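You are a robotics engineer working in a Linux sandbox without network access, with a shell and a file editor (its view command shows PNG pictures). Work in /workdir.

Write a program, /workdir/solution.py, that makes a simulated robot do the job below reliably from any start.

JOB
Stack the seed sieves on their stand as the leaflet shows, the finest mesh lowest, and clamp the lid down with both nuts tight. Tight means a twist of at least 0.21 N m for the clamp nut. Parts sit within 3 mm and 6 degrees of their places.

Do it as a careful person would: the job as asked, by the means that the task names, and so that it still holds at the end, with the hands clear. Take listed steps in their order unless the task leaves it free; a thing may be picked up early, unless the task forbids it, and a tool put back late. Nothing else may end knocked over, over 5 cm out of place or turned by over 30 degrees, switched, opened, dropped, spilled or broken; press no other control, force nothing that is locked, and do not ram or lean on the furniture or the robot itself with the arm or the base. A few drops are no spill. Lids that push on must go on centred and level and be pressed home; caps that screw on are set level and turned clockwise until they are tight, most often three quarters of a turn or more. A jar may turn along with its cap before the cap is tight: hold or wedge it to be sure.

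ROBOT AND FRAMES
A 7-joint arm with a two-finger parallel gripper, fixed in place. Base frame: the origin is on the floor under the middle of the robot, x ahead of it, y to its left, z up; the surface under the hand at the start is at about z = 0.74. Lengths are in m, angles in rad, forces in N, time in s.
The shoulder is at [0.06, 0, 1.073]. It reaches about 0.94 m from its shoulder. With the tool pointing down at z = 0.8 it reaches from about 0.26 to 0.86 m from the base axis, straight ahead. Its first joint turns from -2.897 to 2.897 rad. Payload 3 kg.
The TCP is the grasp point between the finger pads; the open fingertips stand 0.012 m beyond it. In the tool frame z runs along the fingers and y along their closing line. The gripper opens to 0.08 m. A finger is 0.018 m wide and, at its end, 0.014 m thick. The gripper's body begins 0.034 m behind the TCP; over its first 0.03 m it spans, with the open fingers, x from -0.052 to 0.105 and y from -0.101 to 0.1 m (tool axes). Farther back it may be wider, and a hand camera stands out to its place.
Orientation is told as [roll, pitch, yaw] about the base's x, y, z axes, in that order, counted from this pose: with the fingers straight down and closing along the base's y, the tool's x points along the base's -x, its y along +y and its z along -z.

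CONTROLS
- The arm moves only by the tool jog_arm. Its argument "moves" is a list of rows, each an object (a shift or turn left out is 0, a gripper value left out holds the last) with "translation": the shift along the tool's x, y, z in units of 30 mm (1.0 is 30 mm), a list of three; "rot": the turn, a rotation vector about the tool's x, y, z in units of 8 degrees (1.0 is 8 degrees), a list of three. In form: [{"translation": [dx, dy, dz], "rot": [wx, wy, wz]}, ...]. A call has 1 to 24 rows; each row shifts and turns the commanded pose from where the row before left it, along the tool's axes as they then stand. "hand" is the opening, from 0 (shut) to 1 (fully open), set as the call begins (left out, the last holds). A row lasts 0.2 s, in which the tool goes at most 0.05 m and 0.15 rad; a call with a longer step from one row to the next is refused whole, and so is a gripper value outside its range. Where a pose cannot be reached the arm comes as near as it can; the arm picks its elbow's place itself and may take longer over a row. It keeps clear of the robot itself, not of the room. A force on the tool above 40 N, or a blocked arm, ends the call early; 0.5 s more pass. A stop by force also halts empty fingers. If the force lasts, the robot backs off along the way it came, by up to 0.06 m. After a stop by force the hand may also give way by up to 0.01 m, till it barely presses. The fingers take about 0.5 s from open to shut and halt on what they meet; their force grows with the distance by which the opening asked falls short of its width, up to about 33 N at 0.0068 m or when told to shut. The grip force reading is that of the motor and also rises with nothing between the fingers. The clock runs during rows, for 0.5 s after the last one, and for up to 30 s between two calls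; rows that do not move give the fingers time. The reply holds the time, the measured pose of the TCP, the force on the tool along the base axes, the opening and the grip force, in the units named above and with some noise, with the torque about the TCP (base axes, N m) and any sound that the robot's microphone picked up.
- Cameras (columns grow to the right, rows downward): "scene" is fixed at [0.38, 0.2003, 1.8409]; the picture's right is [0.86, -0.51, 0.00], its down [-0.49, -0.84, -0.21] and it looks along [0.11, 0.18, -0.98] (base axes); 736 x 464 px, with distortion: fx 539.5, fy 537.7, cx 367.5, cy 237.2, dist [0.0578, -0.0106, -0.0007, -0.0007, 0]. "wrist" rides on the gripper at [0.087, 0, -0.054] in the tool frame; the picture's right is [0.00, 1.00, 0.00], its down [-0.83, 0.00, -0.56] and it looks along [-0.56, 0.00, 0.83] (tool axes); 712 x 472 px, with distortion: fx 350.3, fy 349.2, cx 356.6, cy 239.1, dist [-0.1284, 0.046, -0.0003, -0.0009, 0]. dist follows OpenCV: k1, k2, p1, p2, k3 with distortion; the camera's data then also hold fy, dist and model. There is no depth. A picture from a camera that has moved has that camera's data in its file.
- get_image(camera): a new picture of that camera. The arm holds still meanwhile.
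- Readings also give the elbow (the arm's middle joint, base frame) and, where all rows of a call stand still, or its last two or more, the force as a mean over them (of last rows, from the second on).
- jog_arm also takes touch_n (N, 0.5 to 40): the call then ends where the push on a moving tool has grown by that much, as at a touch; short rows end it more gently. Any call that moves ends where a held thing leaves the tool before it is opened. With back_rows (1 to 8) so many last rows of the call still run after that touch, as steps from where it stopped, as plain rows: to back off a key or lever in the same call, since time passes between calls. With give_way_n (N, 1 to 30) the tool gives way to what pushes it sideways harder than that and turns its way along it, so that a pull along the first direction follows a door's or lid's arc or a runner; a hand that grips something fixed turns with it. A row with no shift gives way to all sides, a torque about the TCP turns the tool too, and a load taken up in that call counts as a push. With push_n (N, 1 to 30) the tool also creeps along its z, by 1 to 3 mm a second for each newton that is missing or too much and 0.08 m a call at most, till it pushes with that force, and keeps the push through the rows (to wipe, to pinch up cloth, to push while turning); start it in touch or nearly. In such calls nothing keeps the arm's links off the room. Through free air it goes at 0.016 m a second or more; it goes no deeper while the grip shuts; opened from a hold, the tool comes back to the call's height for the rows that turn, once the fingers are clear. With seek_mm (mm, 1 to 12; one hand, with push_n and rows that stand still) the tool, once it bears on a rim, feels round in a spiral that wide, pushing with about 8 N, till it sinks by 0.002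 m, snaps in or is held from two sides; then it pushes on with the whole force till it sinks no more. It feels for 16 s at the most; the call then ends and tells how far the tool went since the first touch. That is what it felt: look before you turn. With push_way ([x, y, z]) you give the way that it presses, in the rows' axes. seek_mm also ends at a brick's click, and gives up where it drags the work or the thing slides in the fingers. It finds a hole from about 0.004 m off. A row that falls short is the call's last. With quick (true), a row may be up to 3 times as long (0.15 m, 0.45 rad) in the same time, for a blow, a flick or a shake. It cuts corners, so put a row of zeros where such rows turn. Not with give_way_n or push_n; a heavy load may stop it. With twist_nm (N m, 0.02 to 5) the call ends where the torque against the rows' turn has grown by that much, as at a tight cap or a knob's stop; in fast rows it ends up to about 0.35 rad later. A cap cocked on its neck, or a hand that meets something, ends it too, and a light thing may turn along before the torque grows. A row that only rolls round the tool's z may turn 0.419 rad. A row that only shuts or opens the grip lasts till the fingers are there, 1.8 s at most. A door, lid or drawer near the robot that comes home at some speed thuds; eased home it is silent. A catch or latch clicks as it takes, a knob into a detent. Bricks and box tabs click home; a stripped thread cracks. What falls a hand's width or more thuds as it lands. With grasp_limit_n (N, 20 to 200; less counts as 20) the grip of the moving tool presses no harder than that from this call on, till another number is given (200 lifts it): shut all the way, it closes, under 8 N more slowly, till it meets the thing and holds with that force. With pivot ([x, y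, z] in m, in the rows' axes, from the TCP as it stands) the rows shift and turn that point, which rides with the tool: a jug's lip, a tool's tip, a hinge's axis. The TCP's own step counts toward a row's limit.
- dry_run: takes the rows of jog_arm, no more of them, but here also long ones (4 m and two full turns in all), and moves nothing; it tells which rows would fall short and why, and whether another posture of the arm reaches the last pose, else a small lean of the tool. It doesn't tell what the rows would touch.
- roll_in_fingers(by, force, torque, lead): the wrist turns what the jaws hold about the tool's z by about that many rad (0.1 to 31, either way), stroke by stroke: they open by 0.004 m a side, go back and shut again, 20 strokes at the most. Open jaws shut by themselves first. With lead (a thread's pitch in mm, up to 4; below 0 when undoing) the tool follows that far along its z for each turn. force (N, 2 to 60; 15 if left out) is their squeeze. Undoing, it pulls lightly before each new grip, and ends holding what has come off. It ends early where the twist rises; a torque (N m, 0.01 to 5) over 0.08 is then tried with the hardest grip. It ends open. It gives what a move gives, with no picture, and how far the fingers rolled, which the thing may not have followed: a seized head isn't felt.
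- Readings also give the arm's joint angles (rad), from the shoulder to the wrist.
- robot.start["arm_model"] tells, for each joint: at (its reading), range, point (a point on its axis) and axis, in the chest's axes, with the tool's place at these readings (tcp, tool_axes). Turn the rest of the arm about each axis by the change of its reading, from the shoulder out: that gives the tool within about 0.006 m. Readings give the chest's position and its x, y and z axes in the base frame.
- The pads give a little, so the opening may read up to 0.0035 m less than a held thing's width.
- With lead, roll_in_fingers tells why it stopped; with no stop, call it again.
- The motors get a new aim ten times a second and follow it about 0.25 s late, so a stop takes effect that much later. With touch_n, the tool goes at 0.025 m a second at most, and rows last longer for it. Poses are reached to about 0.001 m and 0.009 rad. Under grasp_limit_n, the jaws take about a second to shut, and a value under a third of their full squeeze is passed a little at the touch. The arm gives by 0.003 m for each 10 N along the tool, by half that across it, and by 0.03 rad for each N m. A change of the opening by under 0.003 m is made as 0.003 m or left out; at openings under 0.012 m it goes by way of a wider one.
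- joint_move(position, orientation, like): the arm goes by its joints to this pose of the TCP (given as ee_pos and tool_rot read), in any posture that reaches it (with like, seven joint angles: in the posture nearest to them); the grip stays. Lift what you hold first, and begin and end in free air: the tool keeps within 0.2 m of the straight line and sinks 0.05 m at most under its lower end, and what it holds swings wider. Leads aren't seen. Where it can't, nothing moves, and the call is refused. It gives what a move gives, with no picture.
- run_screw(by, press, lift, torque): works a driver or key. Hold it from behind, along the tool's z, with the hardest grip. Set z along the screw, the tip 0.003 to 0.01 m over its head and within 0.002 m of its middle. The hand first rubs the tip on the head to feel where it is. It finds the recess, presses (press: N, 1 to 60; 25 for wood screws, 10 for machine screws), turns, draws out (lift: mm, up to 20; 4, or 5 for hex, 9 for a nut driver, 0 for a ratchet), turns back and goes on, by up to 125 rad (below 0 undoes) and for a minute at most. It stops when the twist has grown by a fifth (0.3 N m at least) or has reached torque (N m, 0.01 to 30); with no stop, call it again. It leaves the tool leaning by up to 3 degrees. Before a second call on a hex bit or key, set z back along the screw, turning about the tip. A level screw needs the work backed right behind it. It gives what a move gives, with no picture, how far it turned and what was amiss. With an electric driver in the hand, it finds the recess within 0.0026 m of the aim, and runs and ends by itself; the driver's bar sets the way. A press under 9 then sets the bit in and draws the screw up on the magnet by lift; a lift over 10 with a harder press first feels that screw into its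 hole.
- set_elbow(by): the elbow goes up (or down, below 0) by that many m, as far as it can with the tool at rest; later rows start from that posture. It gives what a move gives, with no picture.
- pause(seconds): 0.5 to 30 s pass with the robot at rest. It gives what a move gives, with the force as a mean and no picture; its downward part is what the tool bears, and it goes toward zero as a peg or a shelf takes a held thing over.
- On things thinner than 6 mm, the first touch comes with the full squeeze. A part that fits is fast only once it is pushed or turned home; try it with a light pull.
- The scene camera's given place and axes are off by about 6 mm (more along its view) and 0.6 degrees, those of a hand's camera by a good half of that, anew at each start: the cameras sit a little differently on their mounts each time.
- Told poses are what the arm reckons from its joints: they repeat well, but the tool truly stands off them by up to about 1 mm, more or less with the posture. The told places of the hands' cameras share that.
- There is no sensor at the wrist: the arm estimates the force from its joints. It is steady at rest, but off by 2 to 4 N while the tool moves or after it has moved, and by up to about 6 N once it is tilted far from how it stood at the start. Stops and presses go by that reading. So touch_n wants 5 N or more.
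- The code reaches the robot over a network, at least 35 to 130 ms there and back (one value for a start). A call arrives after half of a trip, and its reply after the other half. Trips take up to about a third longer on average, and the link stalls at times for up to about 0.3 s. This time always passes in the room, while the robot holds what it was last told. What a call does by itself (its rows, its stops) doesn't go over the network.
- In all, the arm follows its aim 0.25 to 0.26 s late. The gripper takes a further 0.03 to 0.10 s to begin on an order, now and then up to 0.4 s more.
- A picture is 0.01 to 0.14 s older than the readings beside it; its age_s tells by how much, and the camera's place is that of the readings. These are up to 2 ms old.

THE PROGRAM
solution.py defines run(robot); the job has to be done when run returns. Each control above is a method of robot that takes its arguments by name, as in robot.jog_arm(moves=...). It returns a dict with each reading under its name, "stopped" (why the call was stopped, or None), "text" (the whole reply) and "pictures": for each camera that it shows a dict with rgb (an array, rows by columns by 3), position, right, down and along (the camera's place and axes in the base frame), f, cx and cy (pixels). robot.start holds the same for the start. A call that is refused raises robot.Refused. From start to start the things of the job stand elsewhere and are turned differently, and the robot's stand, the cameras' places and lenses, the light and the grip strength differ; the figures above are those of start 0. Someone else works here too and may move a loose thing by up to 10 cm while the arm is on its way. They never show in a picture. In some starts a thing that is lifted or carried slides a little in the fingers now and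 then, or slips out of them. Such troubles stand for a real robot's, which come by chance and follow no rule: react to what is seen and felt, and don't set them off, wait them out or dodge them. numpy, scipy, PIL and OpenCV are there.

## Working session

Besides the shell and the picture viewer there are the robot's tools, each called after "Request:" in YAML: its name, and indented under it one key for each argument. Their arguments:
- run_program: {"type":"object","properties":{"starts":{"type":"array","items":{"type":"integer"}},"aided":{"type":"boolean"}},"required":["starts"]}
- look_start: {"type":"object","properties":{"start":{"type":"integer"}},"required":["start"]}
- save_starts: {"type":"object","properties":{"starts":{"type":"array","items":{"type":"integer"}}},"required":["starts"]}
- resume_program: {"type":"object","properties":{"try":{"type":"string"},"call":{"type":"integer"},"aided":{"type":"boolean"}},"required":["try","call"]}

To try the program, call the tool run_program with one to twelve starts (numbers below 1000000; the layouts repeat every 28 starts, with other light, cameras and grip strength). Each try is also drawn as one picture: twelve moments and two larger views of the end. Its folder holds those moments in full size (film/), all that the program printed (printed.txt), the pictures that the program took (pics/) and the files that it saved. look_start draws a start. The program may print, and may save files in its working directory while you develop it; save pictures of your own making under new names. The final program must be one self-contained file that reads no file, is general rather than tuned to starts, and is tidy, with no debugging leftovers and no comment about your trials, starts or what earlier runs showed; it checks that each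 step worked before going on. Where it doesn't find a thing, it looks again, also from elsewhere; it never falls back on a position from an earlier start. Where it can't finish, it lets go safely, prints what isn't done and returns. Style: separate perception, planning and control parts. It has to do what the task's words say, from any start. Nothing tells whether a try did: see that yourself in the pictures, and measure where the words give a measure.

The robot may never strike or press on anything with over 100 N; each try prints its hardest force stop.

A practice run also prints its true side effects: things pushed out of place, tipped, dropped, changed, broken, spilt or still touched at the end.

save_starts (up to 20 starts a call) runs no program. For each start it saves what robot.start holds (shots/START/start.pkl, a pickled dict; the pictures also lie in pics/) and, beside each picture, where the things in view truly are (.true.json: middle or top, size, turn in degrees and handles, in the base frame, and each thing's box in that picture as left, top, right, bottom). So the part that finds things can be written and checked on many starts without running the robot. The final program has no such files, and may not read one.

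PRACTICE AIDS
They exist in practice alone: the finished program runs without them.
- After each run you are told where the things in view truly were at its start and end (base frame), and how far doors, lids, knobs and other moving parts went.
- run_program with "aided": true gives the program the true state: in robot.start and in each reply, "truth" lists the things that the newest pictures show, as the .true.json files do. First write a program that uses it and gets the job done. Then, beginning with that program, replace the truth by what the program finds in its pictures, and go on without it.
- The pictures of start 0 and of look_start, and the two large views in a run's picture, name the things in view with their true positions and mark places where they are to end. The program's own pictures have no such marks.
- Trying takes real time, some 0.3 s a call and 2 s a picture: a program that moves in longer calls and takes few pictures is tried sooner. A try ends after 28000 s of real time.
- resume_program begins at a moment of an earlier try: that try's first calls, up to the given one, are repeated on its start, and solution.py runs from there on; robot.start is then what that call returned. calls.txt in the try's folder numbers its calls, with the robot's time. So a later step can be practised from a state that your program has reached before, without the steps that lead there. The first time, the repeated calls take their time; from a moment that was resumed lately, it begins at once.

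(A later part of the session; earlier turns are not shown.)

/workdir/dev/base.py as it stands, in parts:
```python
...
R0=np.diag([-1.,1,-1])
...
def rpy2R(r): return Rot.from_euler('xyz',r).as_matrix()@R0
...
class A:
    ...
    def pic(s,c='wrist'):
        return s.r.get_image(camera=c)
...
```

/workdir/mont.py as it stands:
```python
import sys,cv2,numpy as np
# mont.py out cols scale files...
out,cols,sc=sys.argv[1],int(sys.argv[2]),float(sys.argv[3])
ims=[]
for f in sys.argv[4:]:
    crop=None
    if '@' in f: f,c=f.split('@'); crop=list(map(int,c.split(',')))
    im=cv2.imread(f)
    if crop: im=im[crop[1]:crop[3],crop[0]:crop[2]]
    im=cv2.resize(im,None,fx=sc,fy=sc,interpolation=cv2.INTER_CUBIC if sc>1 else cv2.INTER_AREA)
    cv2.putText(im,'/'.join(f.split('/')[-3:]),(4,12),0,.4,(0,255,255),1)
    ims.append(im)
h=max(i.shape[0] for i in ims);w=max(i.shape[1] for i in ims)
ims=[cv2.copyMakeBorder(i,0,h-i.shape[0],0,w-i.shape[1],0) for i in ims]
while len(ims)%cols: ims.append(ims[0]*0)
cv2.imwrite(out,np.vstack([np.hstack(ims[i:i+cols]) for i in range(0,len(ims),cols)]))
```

View /workdir/v/a.png

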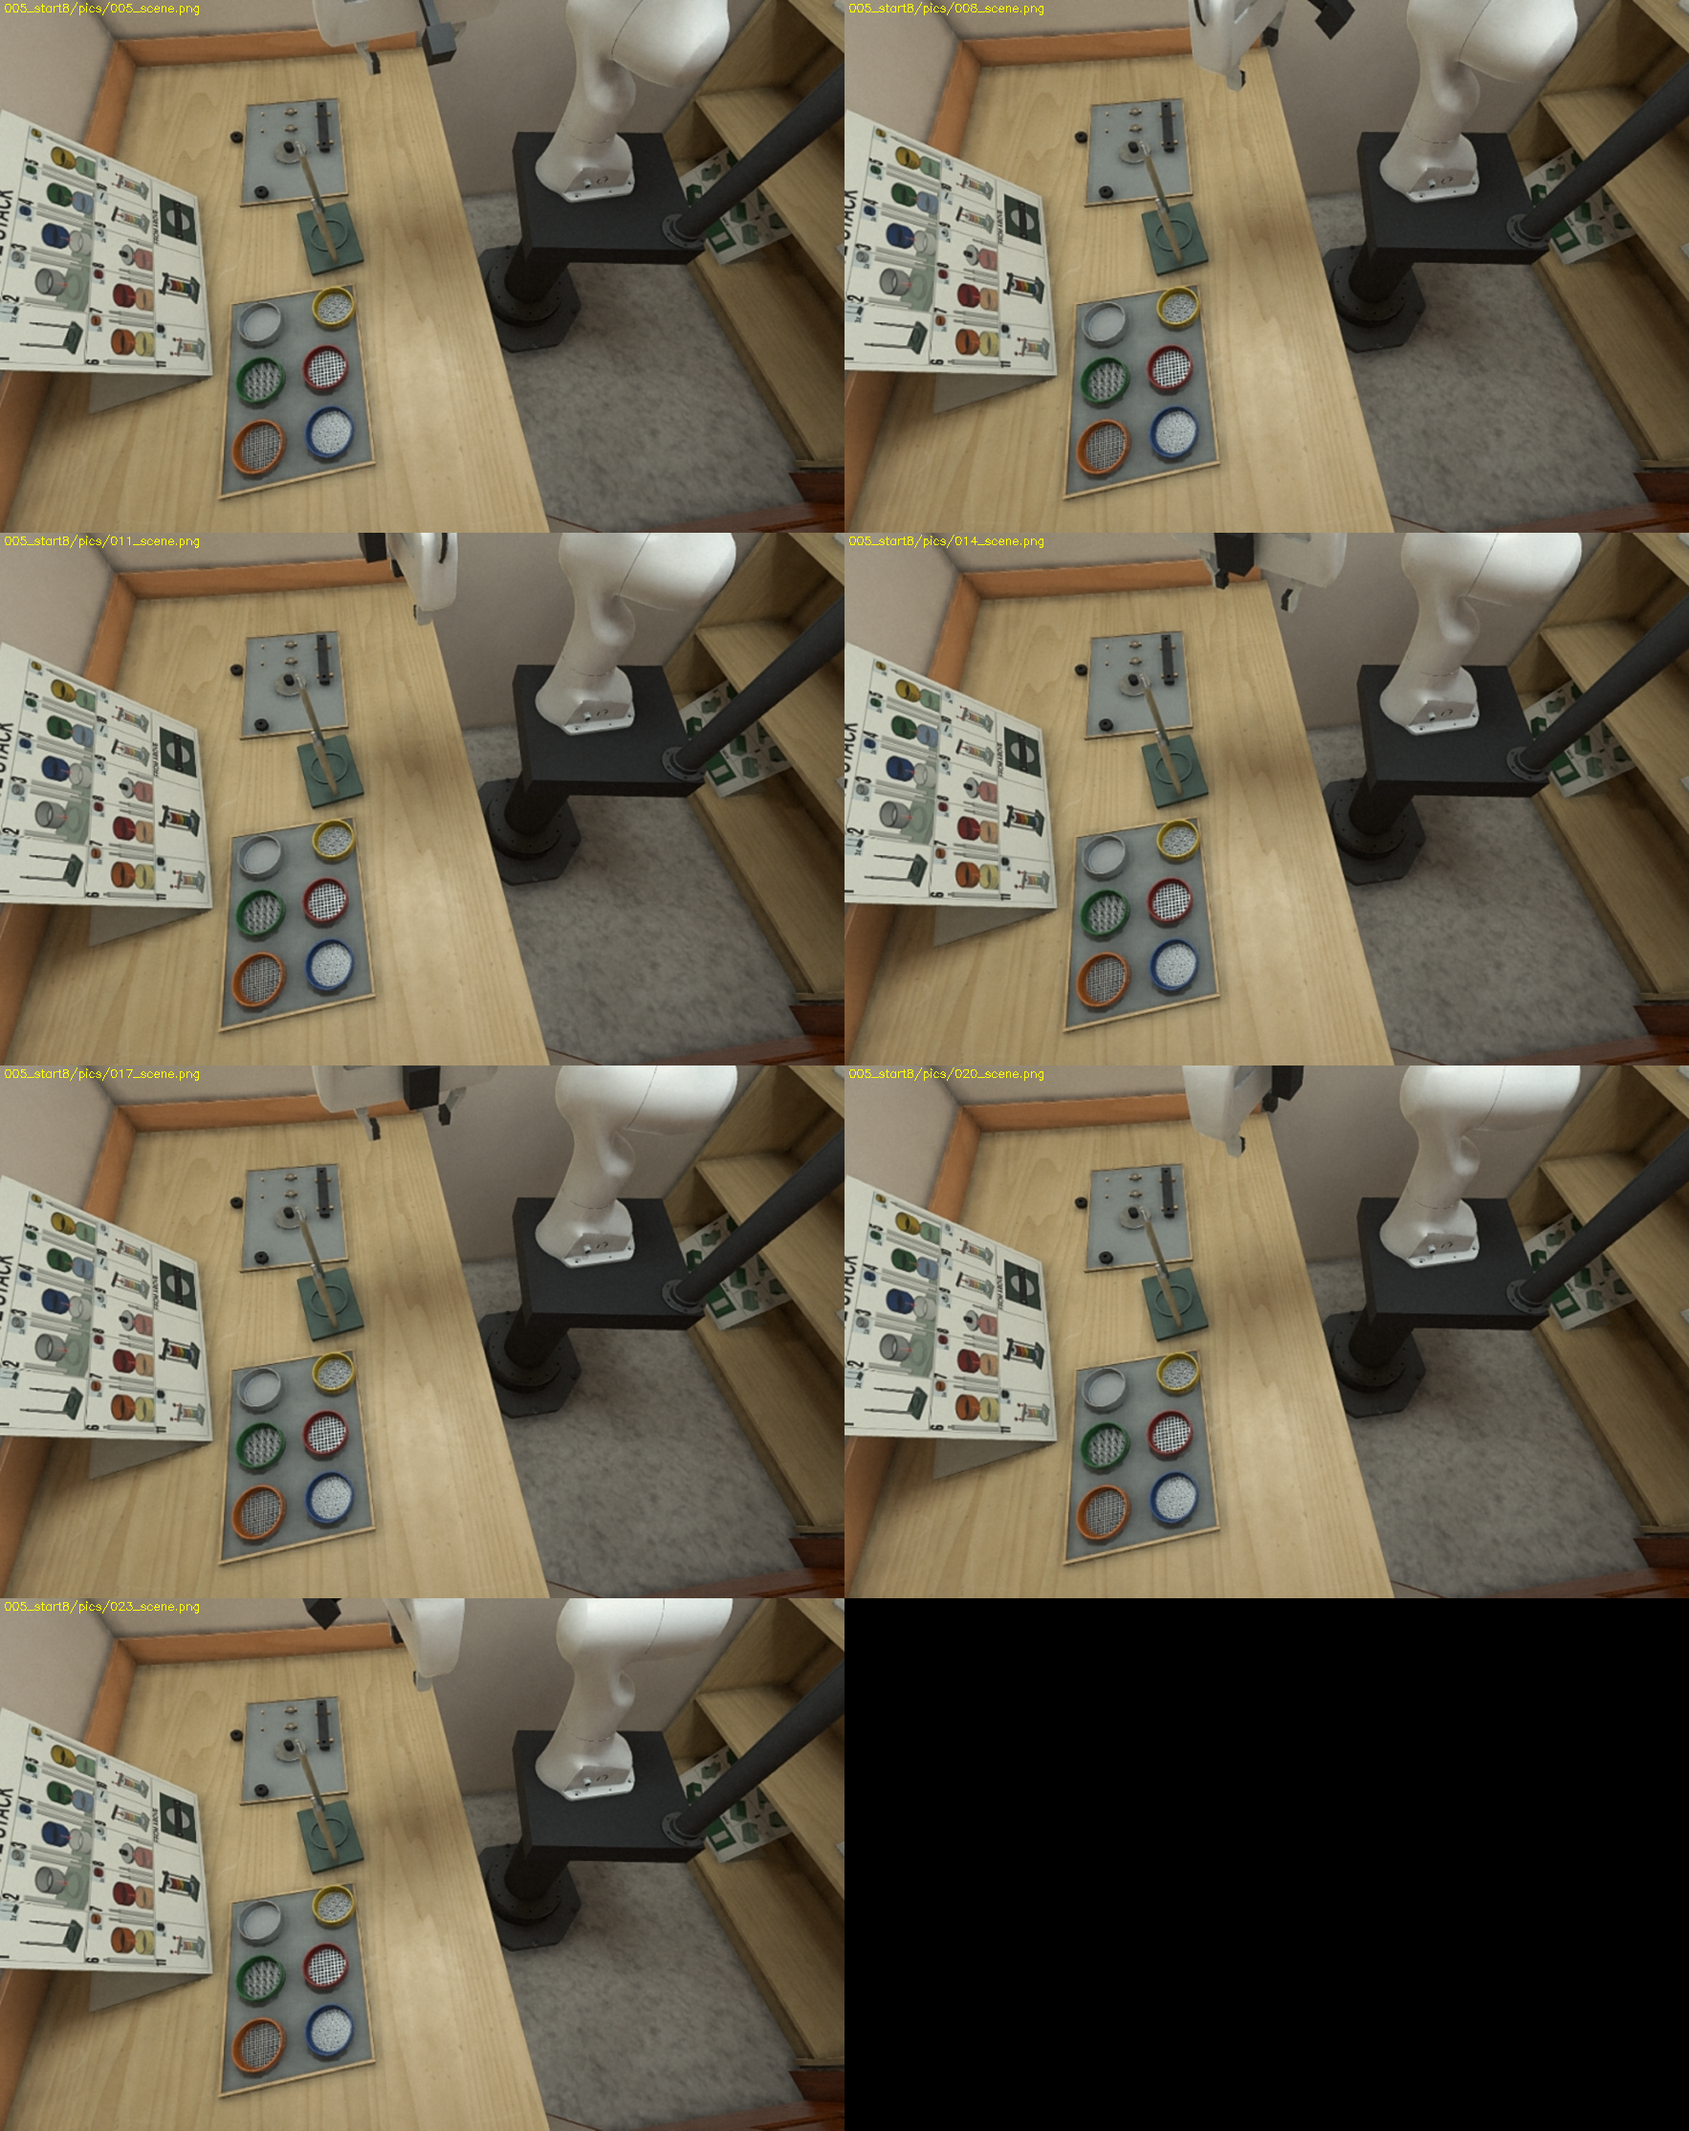

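```bash
cd /workdir; mkdir -p data; cat > dev/cam.py <<'E'
import numpy as np, cv2, pickle
from scipy.spatial.transform import Rotation as Rot
from scipy.optimize import least_squares
from base import *
class View:
    def __init__(s,pic):
        s.rgb=pic['rgb']; s.K=np.array([[pic['f'],0,pic['cx']],[0,pic['fy'],pic['cy']],[0,0,1]]); s.dist=np.array(pic['dist'],float)
        s.p0=np.array(pic['position'],float); s.R0=Rot.from_matrix(np.column_stack([pic['right'],pic['down'],pic['along']])).as_matrix()
        s.set(np.zeros(6))
    def set(s,x):
        s.p=s.p0+s.R0@x[:3]; s.R=s.R0@Rot.from_rotvec(x[3:6]).as_matrix()
    def proj(s,P):
        q=(np.asarray(P)-s.p)@s.R; x=q[...,0]/q[...,2]; y=q[...,1]/q[...,2]
        k1,k2,p1,p2,k3=s.dist; r=x*x+y*y; g=1+r*(k1+r*(k2+r*k3))
        return np.stack([s.K[0,0]*(x*g+2*p1*x*y+p2*(r+2*x*x))+s.K[0,2],s.K[1,1]*(y*g+p1*(r+2*y*y)+2*p2*x*y)+s.K[1,2]],-1)
    def local(s,uv):
        n=cv2.undistortPointsIter(np.asarray(uv,float).reshape(-1,1,2),s.K,s.dist,None,None,(3,30,1e-9)).reshape(-1,2)
        n=np.column_stack([n,np.ones(len(n))]); return n/np.linalg.norm(n,axis=1)[:,None]
    def rays(s,uv): return s.local(uv)@s.R.T
    def plane(s,uv,z):
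        r=s.rays(uv); return s.p+r*((z-s.p[2])/r[:,2])[:,None]
E
cat > dev/cal0.py <<'E'
from cam import *
import sys,time
D=pickle.load(open(sys.argv[1],'rb')); L=[e for e in D['log'] if e['tag'] not in('hand','finger')]
V=[View(e['pic']) for e in L]
for e,v in zip(L,V):
    R=rpy2R(e['st']['tool_rot']); p=np.array(e['st']['ee_pos'])
    print(e['tag'],np.round(R.T@(v.p0-p)*1e3,2),np.round(Rot.from_matrix(R.T@v.R0).as_euler('xyz',degrees=True),3),e['st']['joint angles'])
sift=cv2.SIFT_create(contrastThreshold=.01,enable_precise_upscale=True)
F=[]
for v in V:
    g=cv2.cvtColor(v.rgb,cv2.COLOR_RGB2GRAY); m=np.full(g.shape,255,np.uint8); m[335:,:240]=0; m[335:,475:]=0
    k,d=sift.detectAndCompute(g,m); F.append((np.array([q.pt for q in k]),d,np.array([q.size for q in k])))
M=[]
for i in range(len(V)):
  for j in range(i):
    ms=cv2.BFMatcher().knnMatch(F[i][1],F[j][1],k=2)
    ms=[(m.queryIdx,m.trainIdx) for m,n in ms if m.distance<.7*n.distance and F[i][2][m.queryIdx]<8]
    if len(ms)<5: continue
    ms=np.array(ms); M.append([i,j,F[i][0][ms[:,0]],F[j][0][ms[:,1]]])
K0=V[0].K.copy()
def res(x,split=False):
    for v in V:
        v.set(x[:6]); v.K=K0.copy()
        if len(x)>6: v.K[0,0]+=x[6]*1e3;v.K[1,1]+=x[7]*1e3;v.K[0,2]+=x[8]*1e3;v.K[1,2]+=x[9]*1e3
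    o=[]
    for i,j,a,b in M:
        ra=V[i].rays(a);rb=V[j].rays(b);t=V[j].p-V[i].p;t/=np.linalg.norm(t)
        na=np.cross(t,ra);nb=np.cross(t,rb)
        o.append(350*(na*rb).sum(1)/np.sqrt((na**2).sum(1)+(nb**2).sum(1)))
    return o if split else np.concatenate(o)
for n in (6,10):
    x=np.zeros(n)
    for sc in(2,.5,.3):
        r=least_squares(res,x,loss='cauchy',f_scale=sc,x_scale=1e-3);x=r.x
    e=res(x);print(np.round(x*1e3,2),len(e),np.median(abs(e)),np.median(abs(res(x*0))))
E
cd dev; python3 cal0.py ../runs/005_start8/log.pkl; cd ..; python3 mont.py v/a.png 3 .9 $(ls runs/005_start8/pics/*wrist.png | sed -n '2,9p;12,13p;15,19p')
```

```text
stand [ 8.579e+01  5.000e-02 -5.337e+01] [-3.4197e+01 -1.8000e-02  8.9996e+01] [2.293, -0.675, -1.777, 2.025, -0.757, 1.098, -2.452]
stand [ 8.552e+01  8.000e-02 -5.336e+01] [-3.4250e+01 -5.0000e-02  9.0072e+01] [2.328, -0.579, -1.845, 2.035, -0.654, 1.042, -1.902]
stand [ 85.33  -0.12 -53.4 ] [-3.4252e+01  8.5000e-02  9.0010e+01] [2.424, -0.442, -1.979, 2.049, -0.494, 0.972, -1.218]
stand [ 85.43   0.17 -53.16] [-3.4205e+01  1.2000e-02  9.0083e+01] [2.524, -0.354, -2.103, 2.063, -0.382, 0.927, -0.511]
stand [ 85.61   0.14 -53.1 ] [-3.4180e+01 -3.4000e-02  9.0081e+01] [2.546, -0.344, -2.128, 2.061, -0.365, 0.927, 0.267]
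stand [ 85.56   0.41 -53.07] [-3.4219e+01 -6.2000e-02  9.0013e+01] [2.538, -0.347, -2.117, 2.065, -0.374, 0.923, 1.058]
stand [ 85.44  -0.11 -53.47] [-3.4147e+01 -4.6000e-02  9.0026e+01] [2.613, -0.311, -2.201, 2.065, -0.319, 0.916, 1.808]
high [ 8.536e+01 -2.000e-02 -5.334e+01] [-3.4174e+01  5.0000e-03  9.0034e+01] [2.232, -0.218, -1.777, 1.871, -0.225, 1.229, 0.178]
roll [ 85.56   0.13 -53.63] [-3.4233e+01  9.0000e-03  9.0014e+01] [2.765, -0.461, -1.948, 1.827, -0.794, 1.424, 0.709]
roll [ 8.555e+01  6.000e-02 -5.339e+01] [-3.4173e+01  1.9000e-02  8.9986e+01] [2.007, -0.852, -1.627, 1.881, -0.48, 1.237, 0.173]
pitch [ 85.32   0.17 -53.49] [-3.4177e+01  1.6000e-02  9.0077e+01] [2.855, -1.018, -1.88, 1.094, -0.745, 2.042, 0.424]
pitch [ 85.34   0.2  -53.45] [-3.4178e+01  7.0000e-03  9.0082e+01] [1.642, -1.021, -1.281, 2.623, -1.384, 0.962, 0.92]
side [ 85.58   0.16 -53.15] [-3.4196e+01 -7.0000e-02  9.0009e+01] [1.751, -1.075, -1.595, 2.641, -2.379, 0.74, 1.51]
tray [ 85.34   0.19 -53.37] [-3.4156e+01 -5.2000e-02  9.0075e+01] [1.344, 0.639, -0.698, 1.492, 0.428, 1.168, 0.223]
tray [ 85.49   0.13 -53.4 ] [-3.4193e+01 -8.8000e-02  9.0039e+01] [1.414, 0.895, -0.771, 1.546, 0.703, 0.998, 1.134]
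tray [ 8.547e+01  5.000e-02 -5.343e+01] [-3.4188e+01 -4.3000e-02  9.0001e+01] [1.292, 0.817, -0.599, 1.566, 0.541, 0.932, 0.159]
tray [ 85.62   0.24 -53.33] [-3.4178e+01 -5.4000e-02  9.0005e+01] [1.175, 0.768, -0.445, 1.569, 0.394, 0.899, -0.806]
tray [ 85.43   0.31 -53.21] [-3.4170e+01 -3.2000e-02  9.0049e+01] [1.019, 0.728, -0.251, 1.581, 0.216, 0.862, -1.756]
tray [ 8.558e+01  6.000e-02 -5.313e+01] [-3.4287e+01 -1.0000e-03  8.9983e+01] [0.86, 0.709, -0.059, 1.588, 0.051, 0.846, -2.712]
tray [ 85.43   0.24 -53.47] [-3.4155e+01  6.3000e-02  9.0026e+01] [1.107, 0.552, -0.374, 1.51, 0.213, 1.117, -1.161]
tray2 [ 85.71   0.09 -53.2 ] [-3.4256e+01 -4.0000e-02  9.0040e+01] [0.379, 0.564, -0.578, 1.553, 0.332, 1.122, -2.124]
tray2 [ 85.55  -0.16 -53.5 ] [-3.4209e+01 -8.0000e-03  9.0001e+01] [0.171, 0.74, -0.298, 1.628, 0.274, 0.815, -3.21]
tray2 [ 85.58   0.09 -53.53] [-3.4257e+01 -3.6000e-02  8.9995e+01] [0.337, 0.789, -0.497, 1.62, 0.466, 0.852, -2.267]
tray2 [ 85.6   -0.09 -53.67] [-3.4241e+01  2.4000e-02  8.9981e+01] [0.476, 0.862, -0.682, 1.604, 0.653, 0.913, -1.323]
tray2 [ 85.71   0.24 -53.53] [-3.4190e+01  2.9000e-02  9.0087e+01] [0.576, 0.941, -0.827, 1.588, 0.801, 0.984, -0.34]
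tray2 [ 85.53   0.16 -53.57] [-3.4239e+01 -8.0000e-03  9.0092e+01] [0.654, 1.025, -0.951, 1.574, 0.927, 1.049, 0.653]
[-0.82  1.46 -4.34  0.43  4.17  3.31] 9845 8.624143583970893 8.537110689316838
[-1.07  1.38 -5.22  0.35  1.81  3.48  1.13  0.76 -1.15  0.05] 9845 8.606469588267332 8.537110689316838
```

View /workdir/v/a.png

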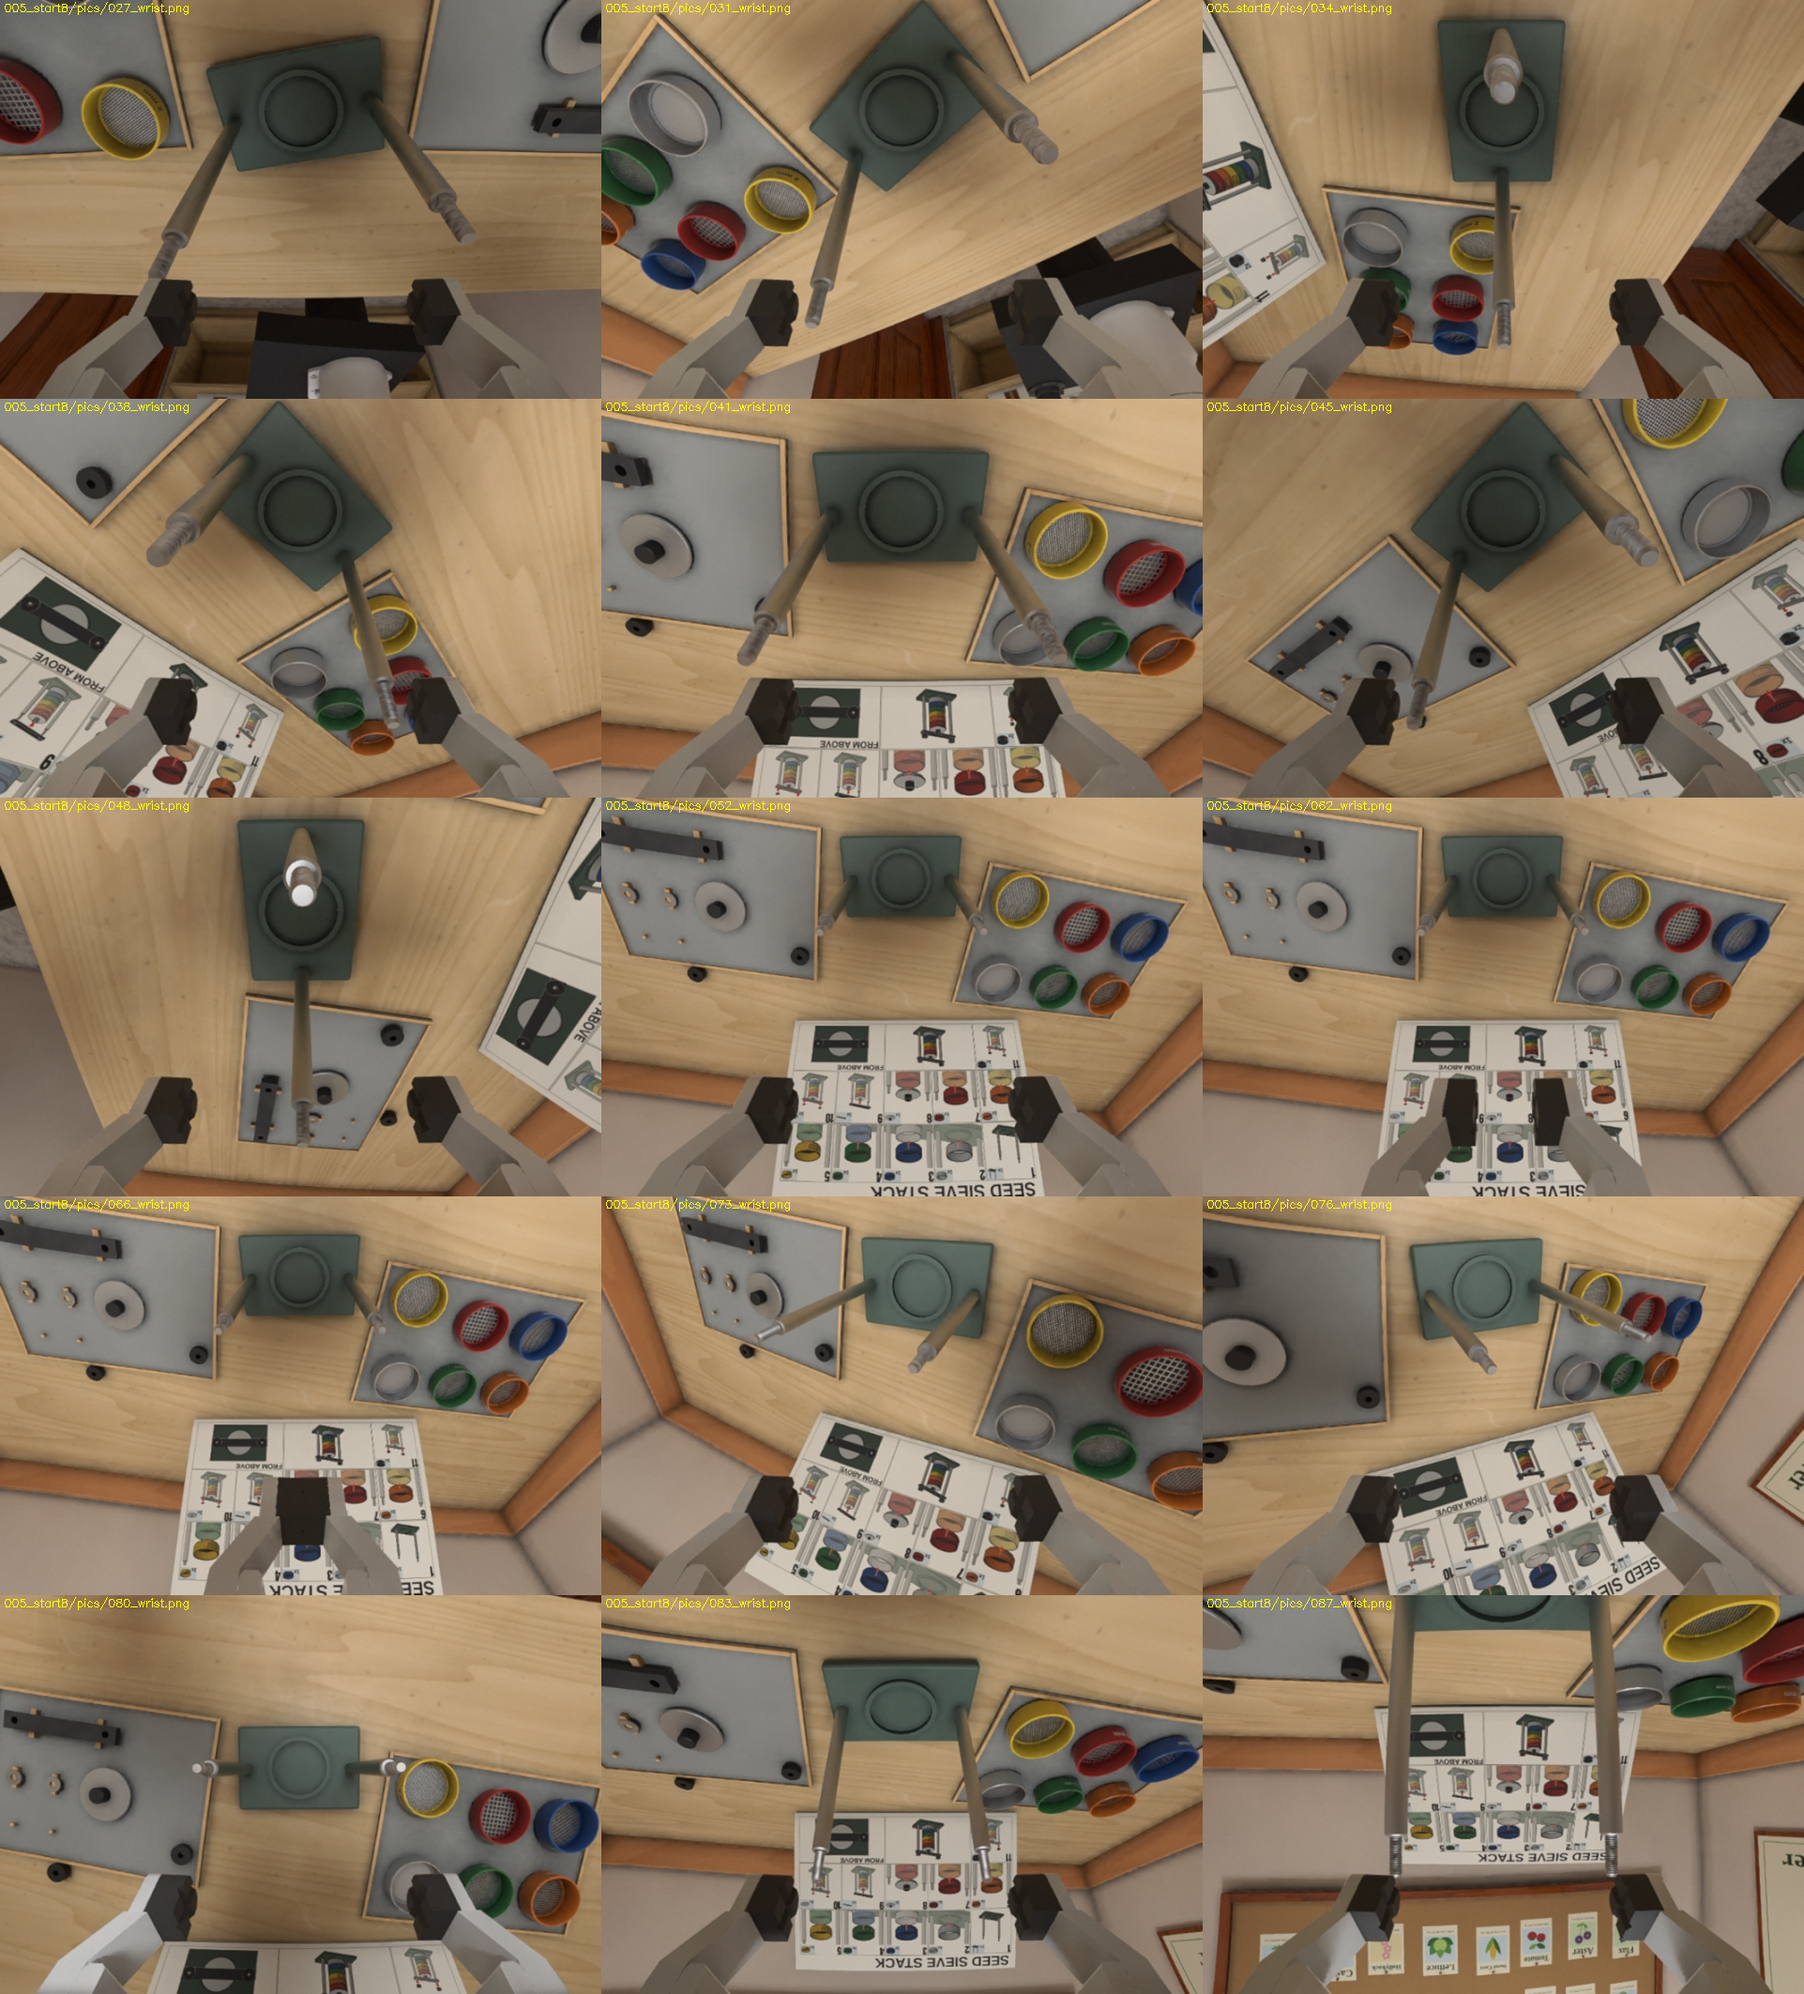

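```bash
cd /workdir; P=runs/005_start8/pics; ls $P/*wrist.png | tr '\n' ' '; python3 mont.py v/a.png 3 4 $P/031_wrist.png@120,310,260,450 $P/031_wrist.png@470,310,610,450 $P/066_wrist.png@290,310,430,450  $P/041_wrist.png@140,200,280,340 $P/087_wrist.png@170,240,310,380 $P/034_wrist.png@290,10,430,150  $P/048_wrist.png@290,10,430,150 $P/031_wrist.png@440,90,580,230 $P/083_wrist.png@200,250,340,390
cd dev; python3 - <<'E'
import re
s=open('cal0.py').read()
s=s.replace("    print(e['tag']","    0 and print(e['tag']")
s=s.replace("for n in (6,10):","""o=res(np.zeros(6),True)
M=[[i,j,a[abs(e)<8],b[abs(e)<8]] for (i,j,a,b),e in zip(M,o) if (abs(e)<8).sum()>max(5,.5*len(e))]
for n in (6,10):""")
s+="""
    for m,e in zip(M,res(x,True)):
        if n==6 and len(e)>40: print(m[0],m[1],len(e),np.round(np.median(e),2),np.round(np.median(abs(e-np.median(e))),2))
"""
open('cal0.py','w').write(s)
E
python3 cal0.py ../runs/005_start8/log.pkl
```

```text
runs/005_start8/pics/000_wrist.png runs/005_start8/pics/027_wrist.png runs/005_start8/pics/031_wrist.png runs/005_start8/pics/034_wrist.png runs/005_start8/pics/038_wrist.png runs/005_start8/pics/041_wrist.png runs/005_start8/pics/045_wrist.png runs/005_start8/pics/048_wrist.png runs/005_start8/pics/052_wrist.png runs/005_start8/pics/055_wrist.png runs/005_start8/pics/059_wrist.png runs/005_start8/pics/062_wrist.png runs/005_start8/pics/066_wrist.png runs/005_start8/pics/069_wrist.png runs/005_start8/pics/073_wrist.png runs/005_start8/pics/076_wrist.png runs/005_start8/pics/080_wrist.png runs/005_start8/pics/083_wrist.png runs/005_start8/pics/087_wrist.png runs/005_start8/pics/092_wrist.png runs/005_start8/pics/096_wrist.png runs/005_start8/pics/099_wrist.png runs/005_start8/pics/103_wrist.png runs/005_start8/pics/106_wrist.png runs/005_start8/pics/110_wrist.png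 runs/005_start8/pics/113_wrist.png runs/005_start8/pics/117_wrist.png runs/005_start8/pics/120_wrist.png runs/005_start8/pics/124_wrist.png runs/005_start8/pics/127_wrist.png runs/005_start8/pics/131_wrist.png runs/005_start8/pics/134_wrist.png [-0.9   1.18 -3.97 -0.03  4.49  3.32] 3758 0.22097270330351104 0.43048947583899555
1 0 65 -0.13 0.41
3 2 72 -0.02 0.19
4 2 45 0.1 0.41
4 3 68 0.4 0.49
5 3 46 -0.19 0.26
5 4 74 -0.3 0.14
6 5 48 0.04 0.33
7 3 70 -0.04 0.23
7 4 130 -0.11 0.13
7 5 84 -0.27 0.2
8 4 136 -0.25 0.12
8 5 98 -0.09 0.18
8 6 42 0.07 0.29
8 7 188 -0.24 0.14
9 2 48 0.1 0.42
9 3 103 -0.06 0.18
9 4 135 0.2 0.13
9 5 52 -0.08 0.14
9 7 219 0.23 0.1
9 8 165 0.01 0.1
11 4 93 0.07 0.17
11 7 186 0.0 0.11
11 8 144 0.12 0.13
11 9 152 -0.03 0.13
12 4 82 0.09 0.09
12 7 127 -0.01 0.11
12 8 124 0.12 0.12
12 9 112 -0.05 0.16
12 11 203 -0.03 0.13
[-1.31  1.28 -4.45 -0.18  1.51  3.57  0.59  0.36 -1.43  0.18] 3758 0.21563473078325984 0.43048947583899555
```

View /workdir/v/a.png

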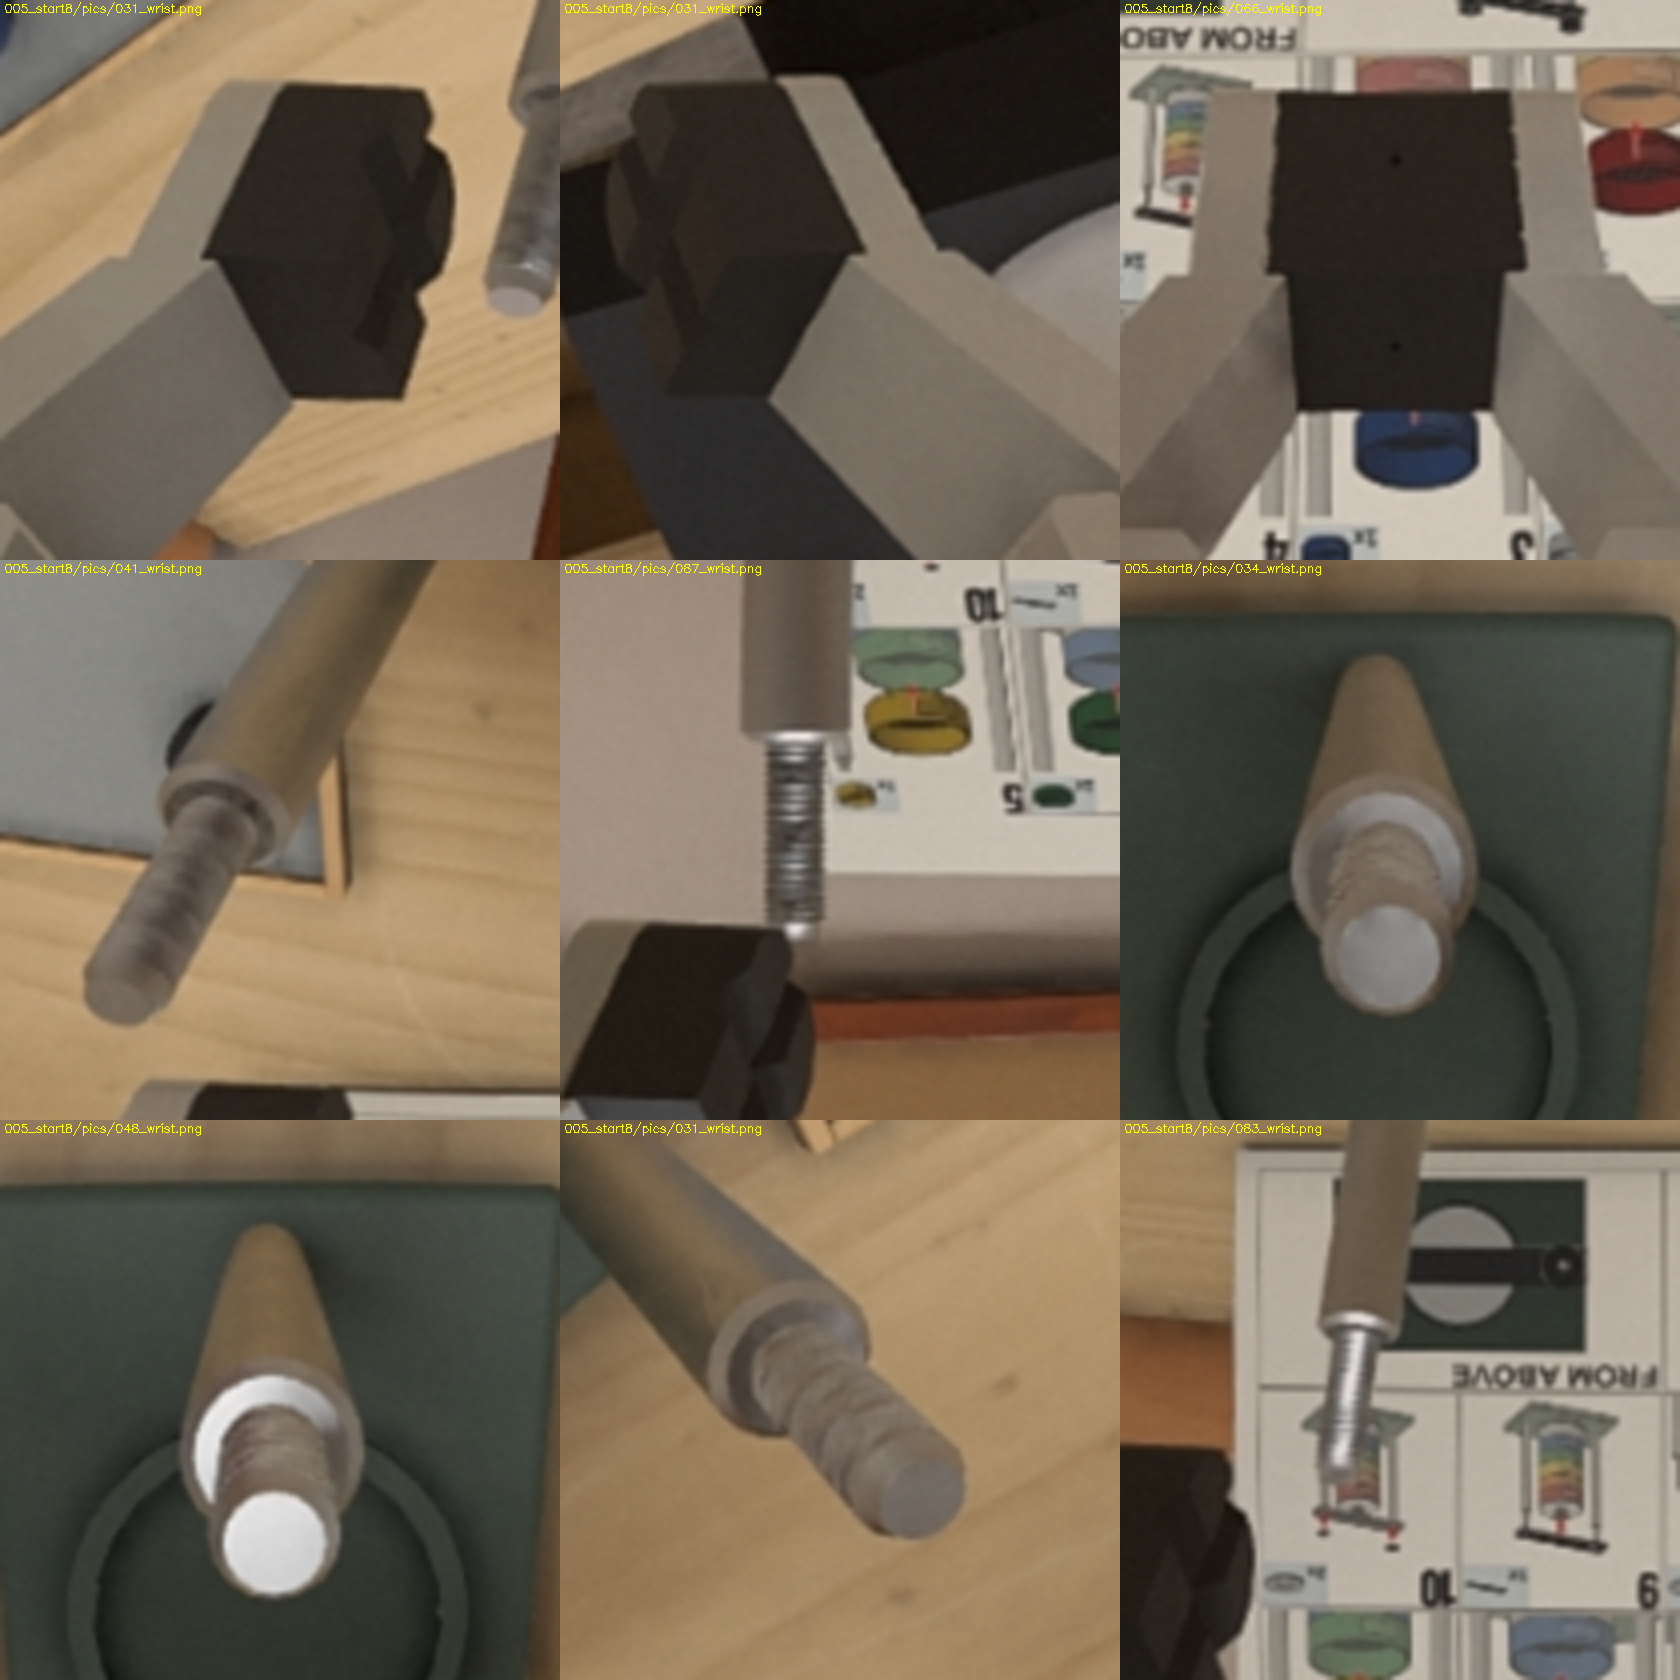

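```bash
cd /workdir; P=runs/005_start8/pics; python3 mont.py v/a.png 2 1.3 $P/{099,103,106,120,124,127}_wrist.png; python3 mont.py v/b.png 2 5 runs/004_start0/pics/050_wrist.png@540,180,712,280 runs/004_start0/pics/050_wrist.png@50,190,222,290 runs/004_start0/pics/050_wrist.png@210,170,382,270 runs/004_start0/pics/037_wrist.png@280,245,452,345 runs/004_start0/pics/032_wrist.png@280,235,452,335 runs/004_start0/pics/017_wrist.png@240,150,412,250
```

```text
(no output)
```

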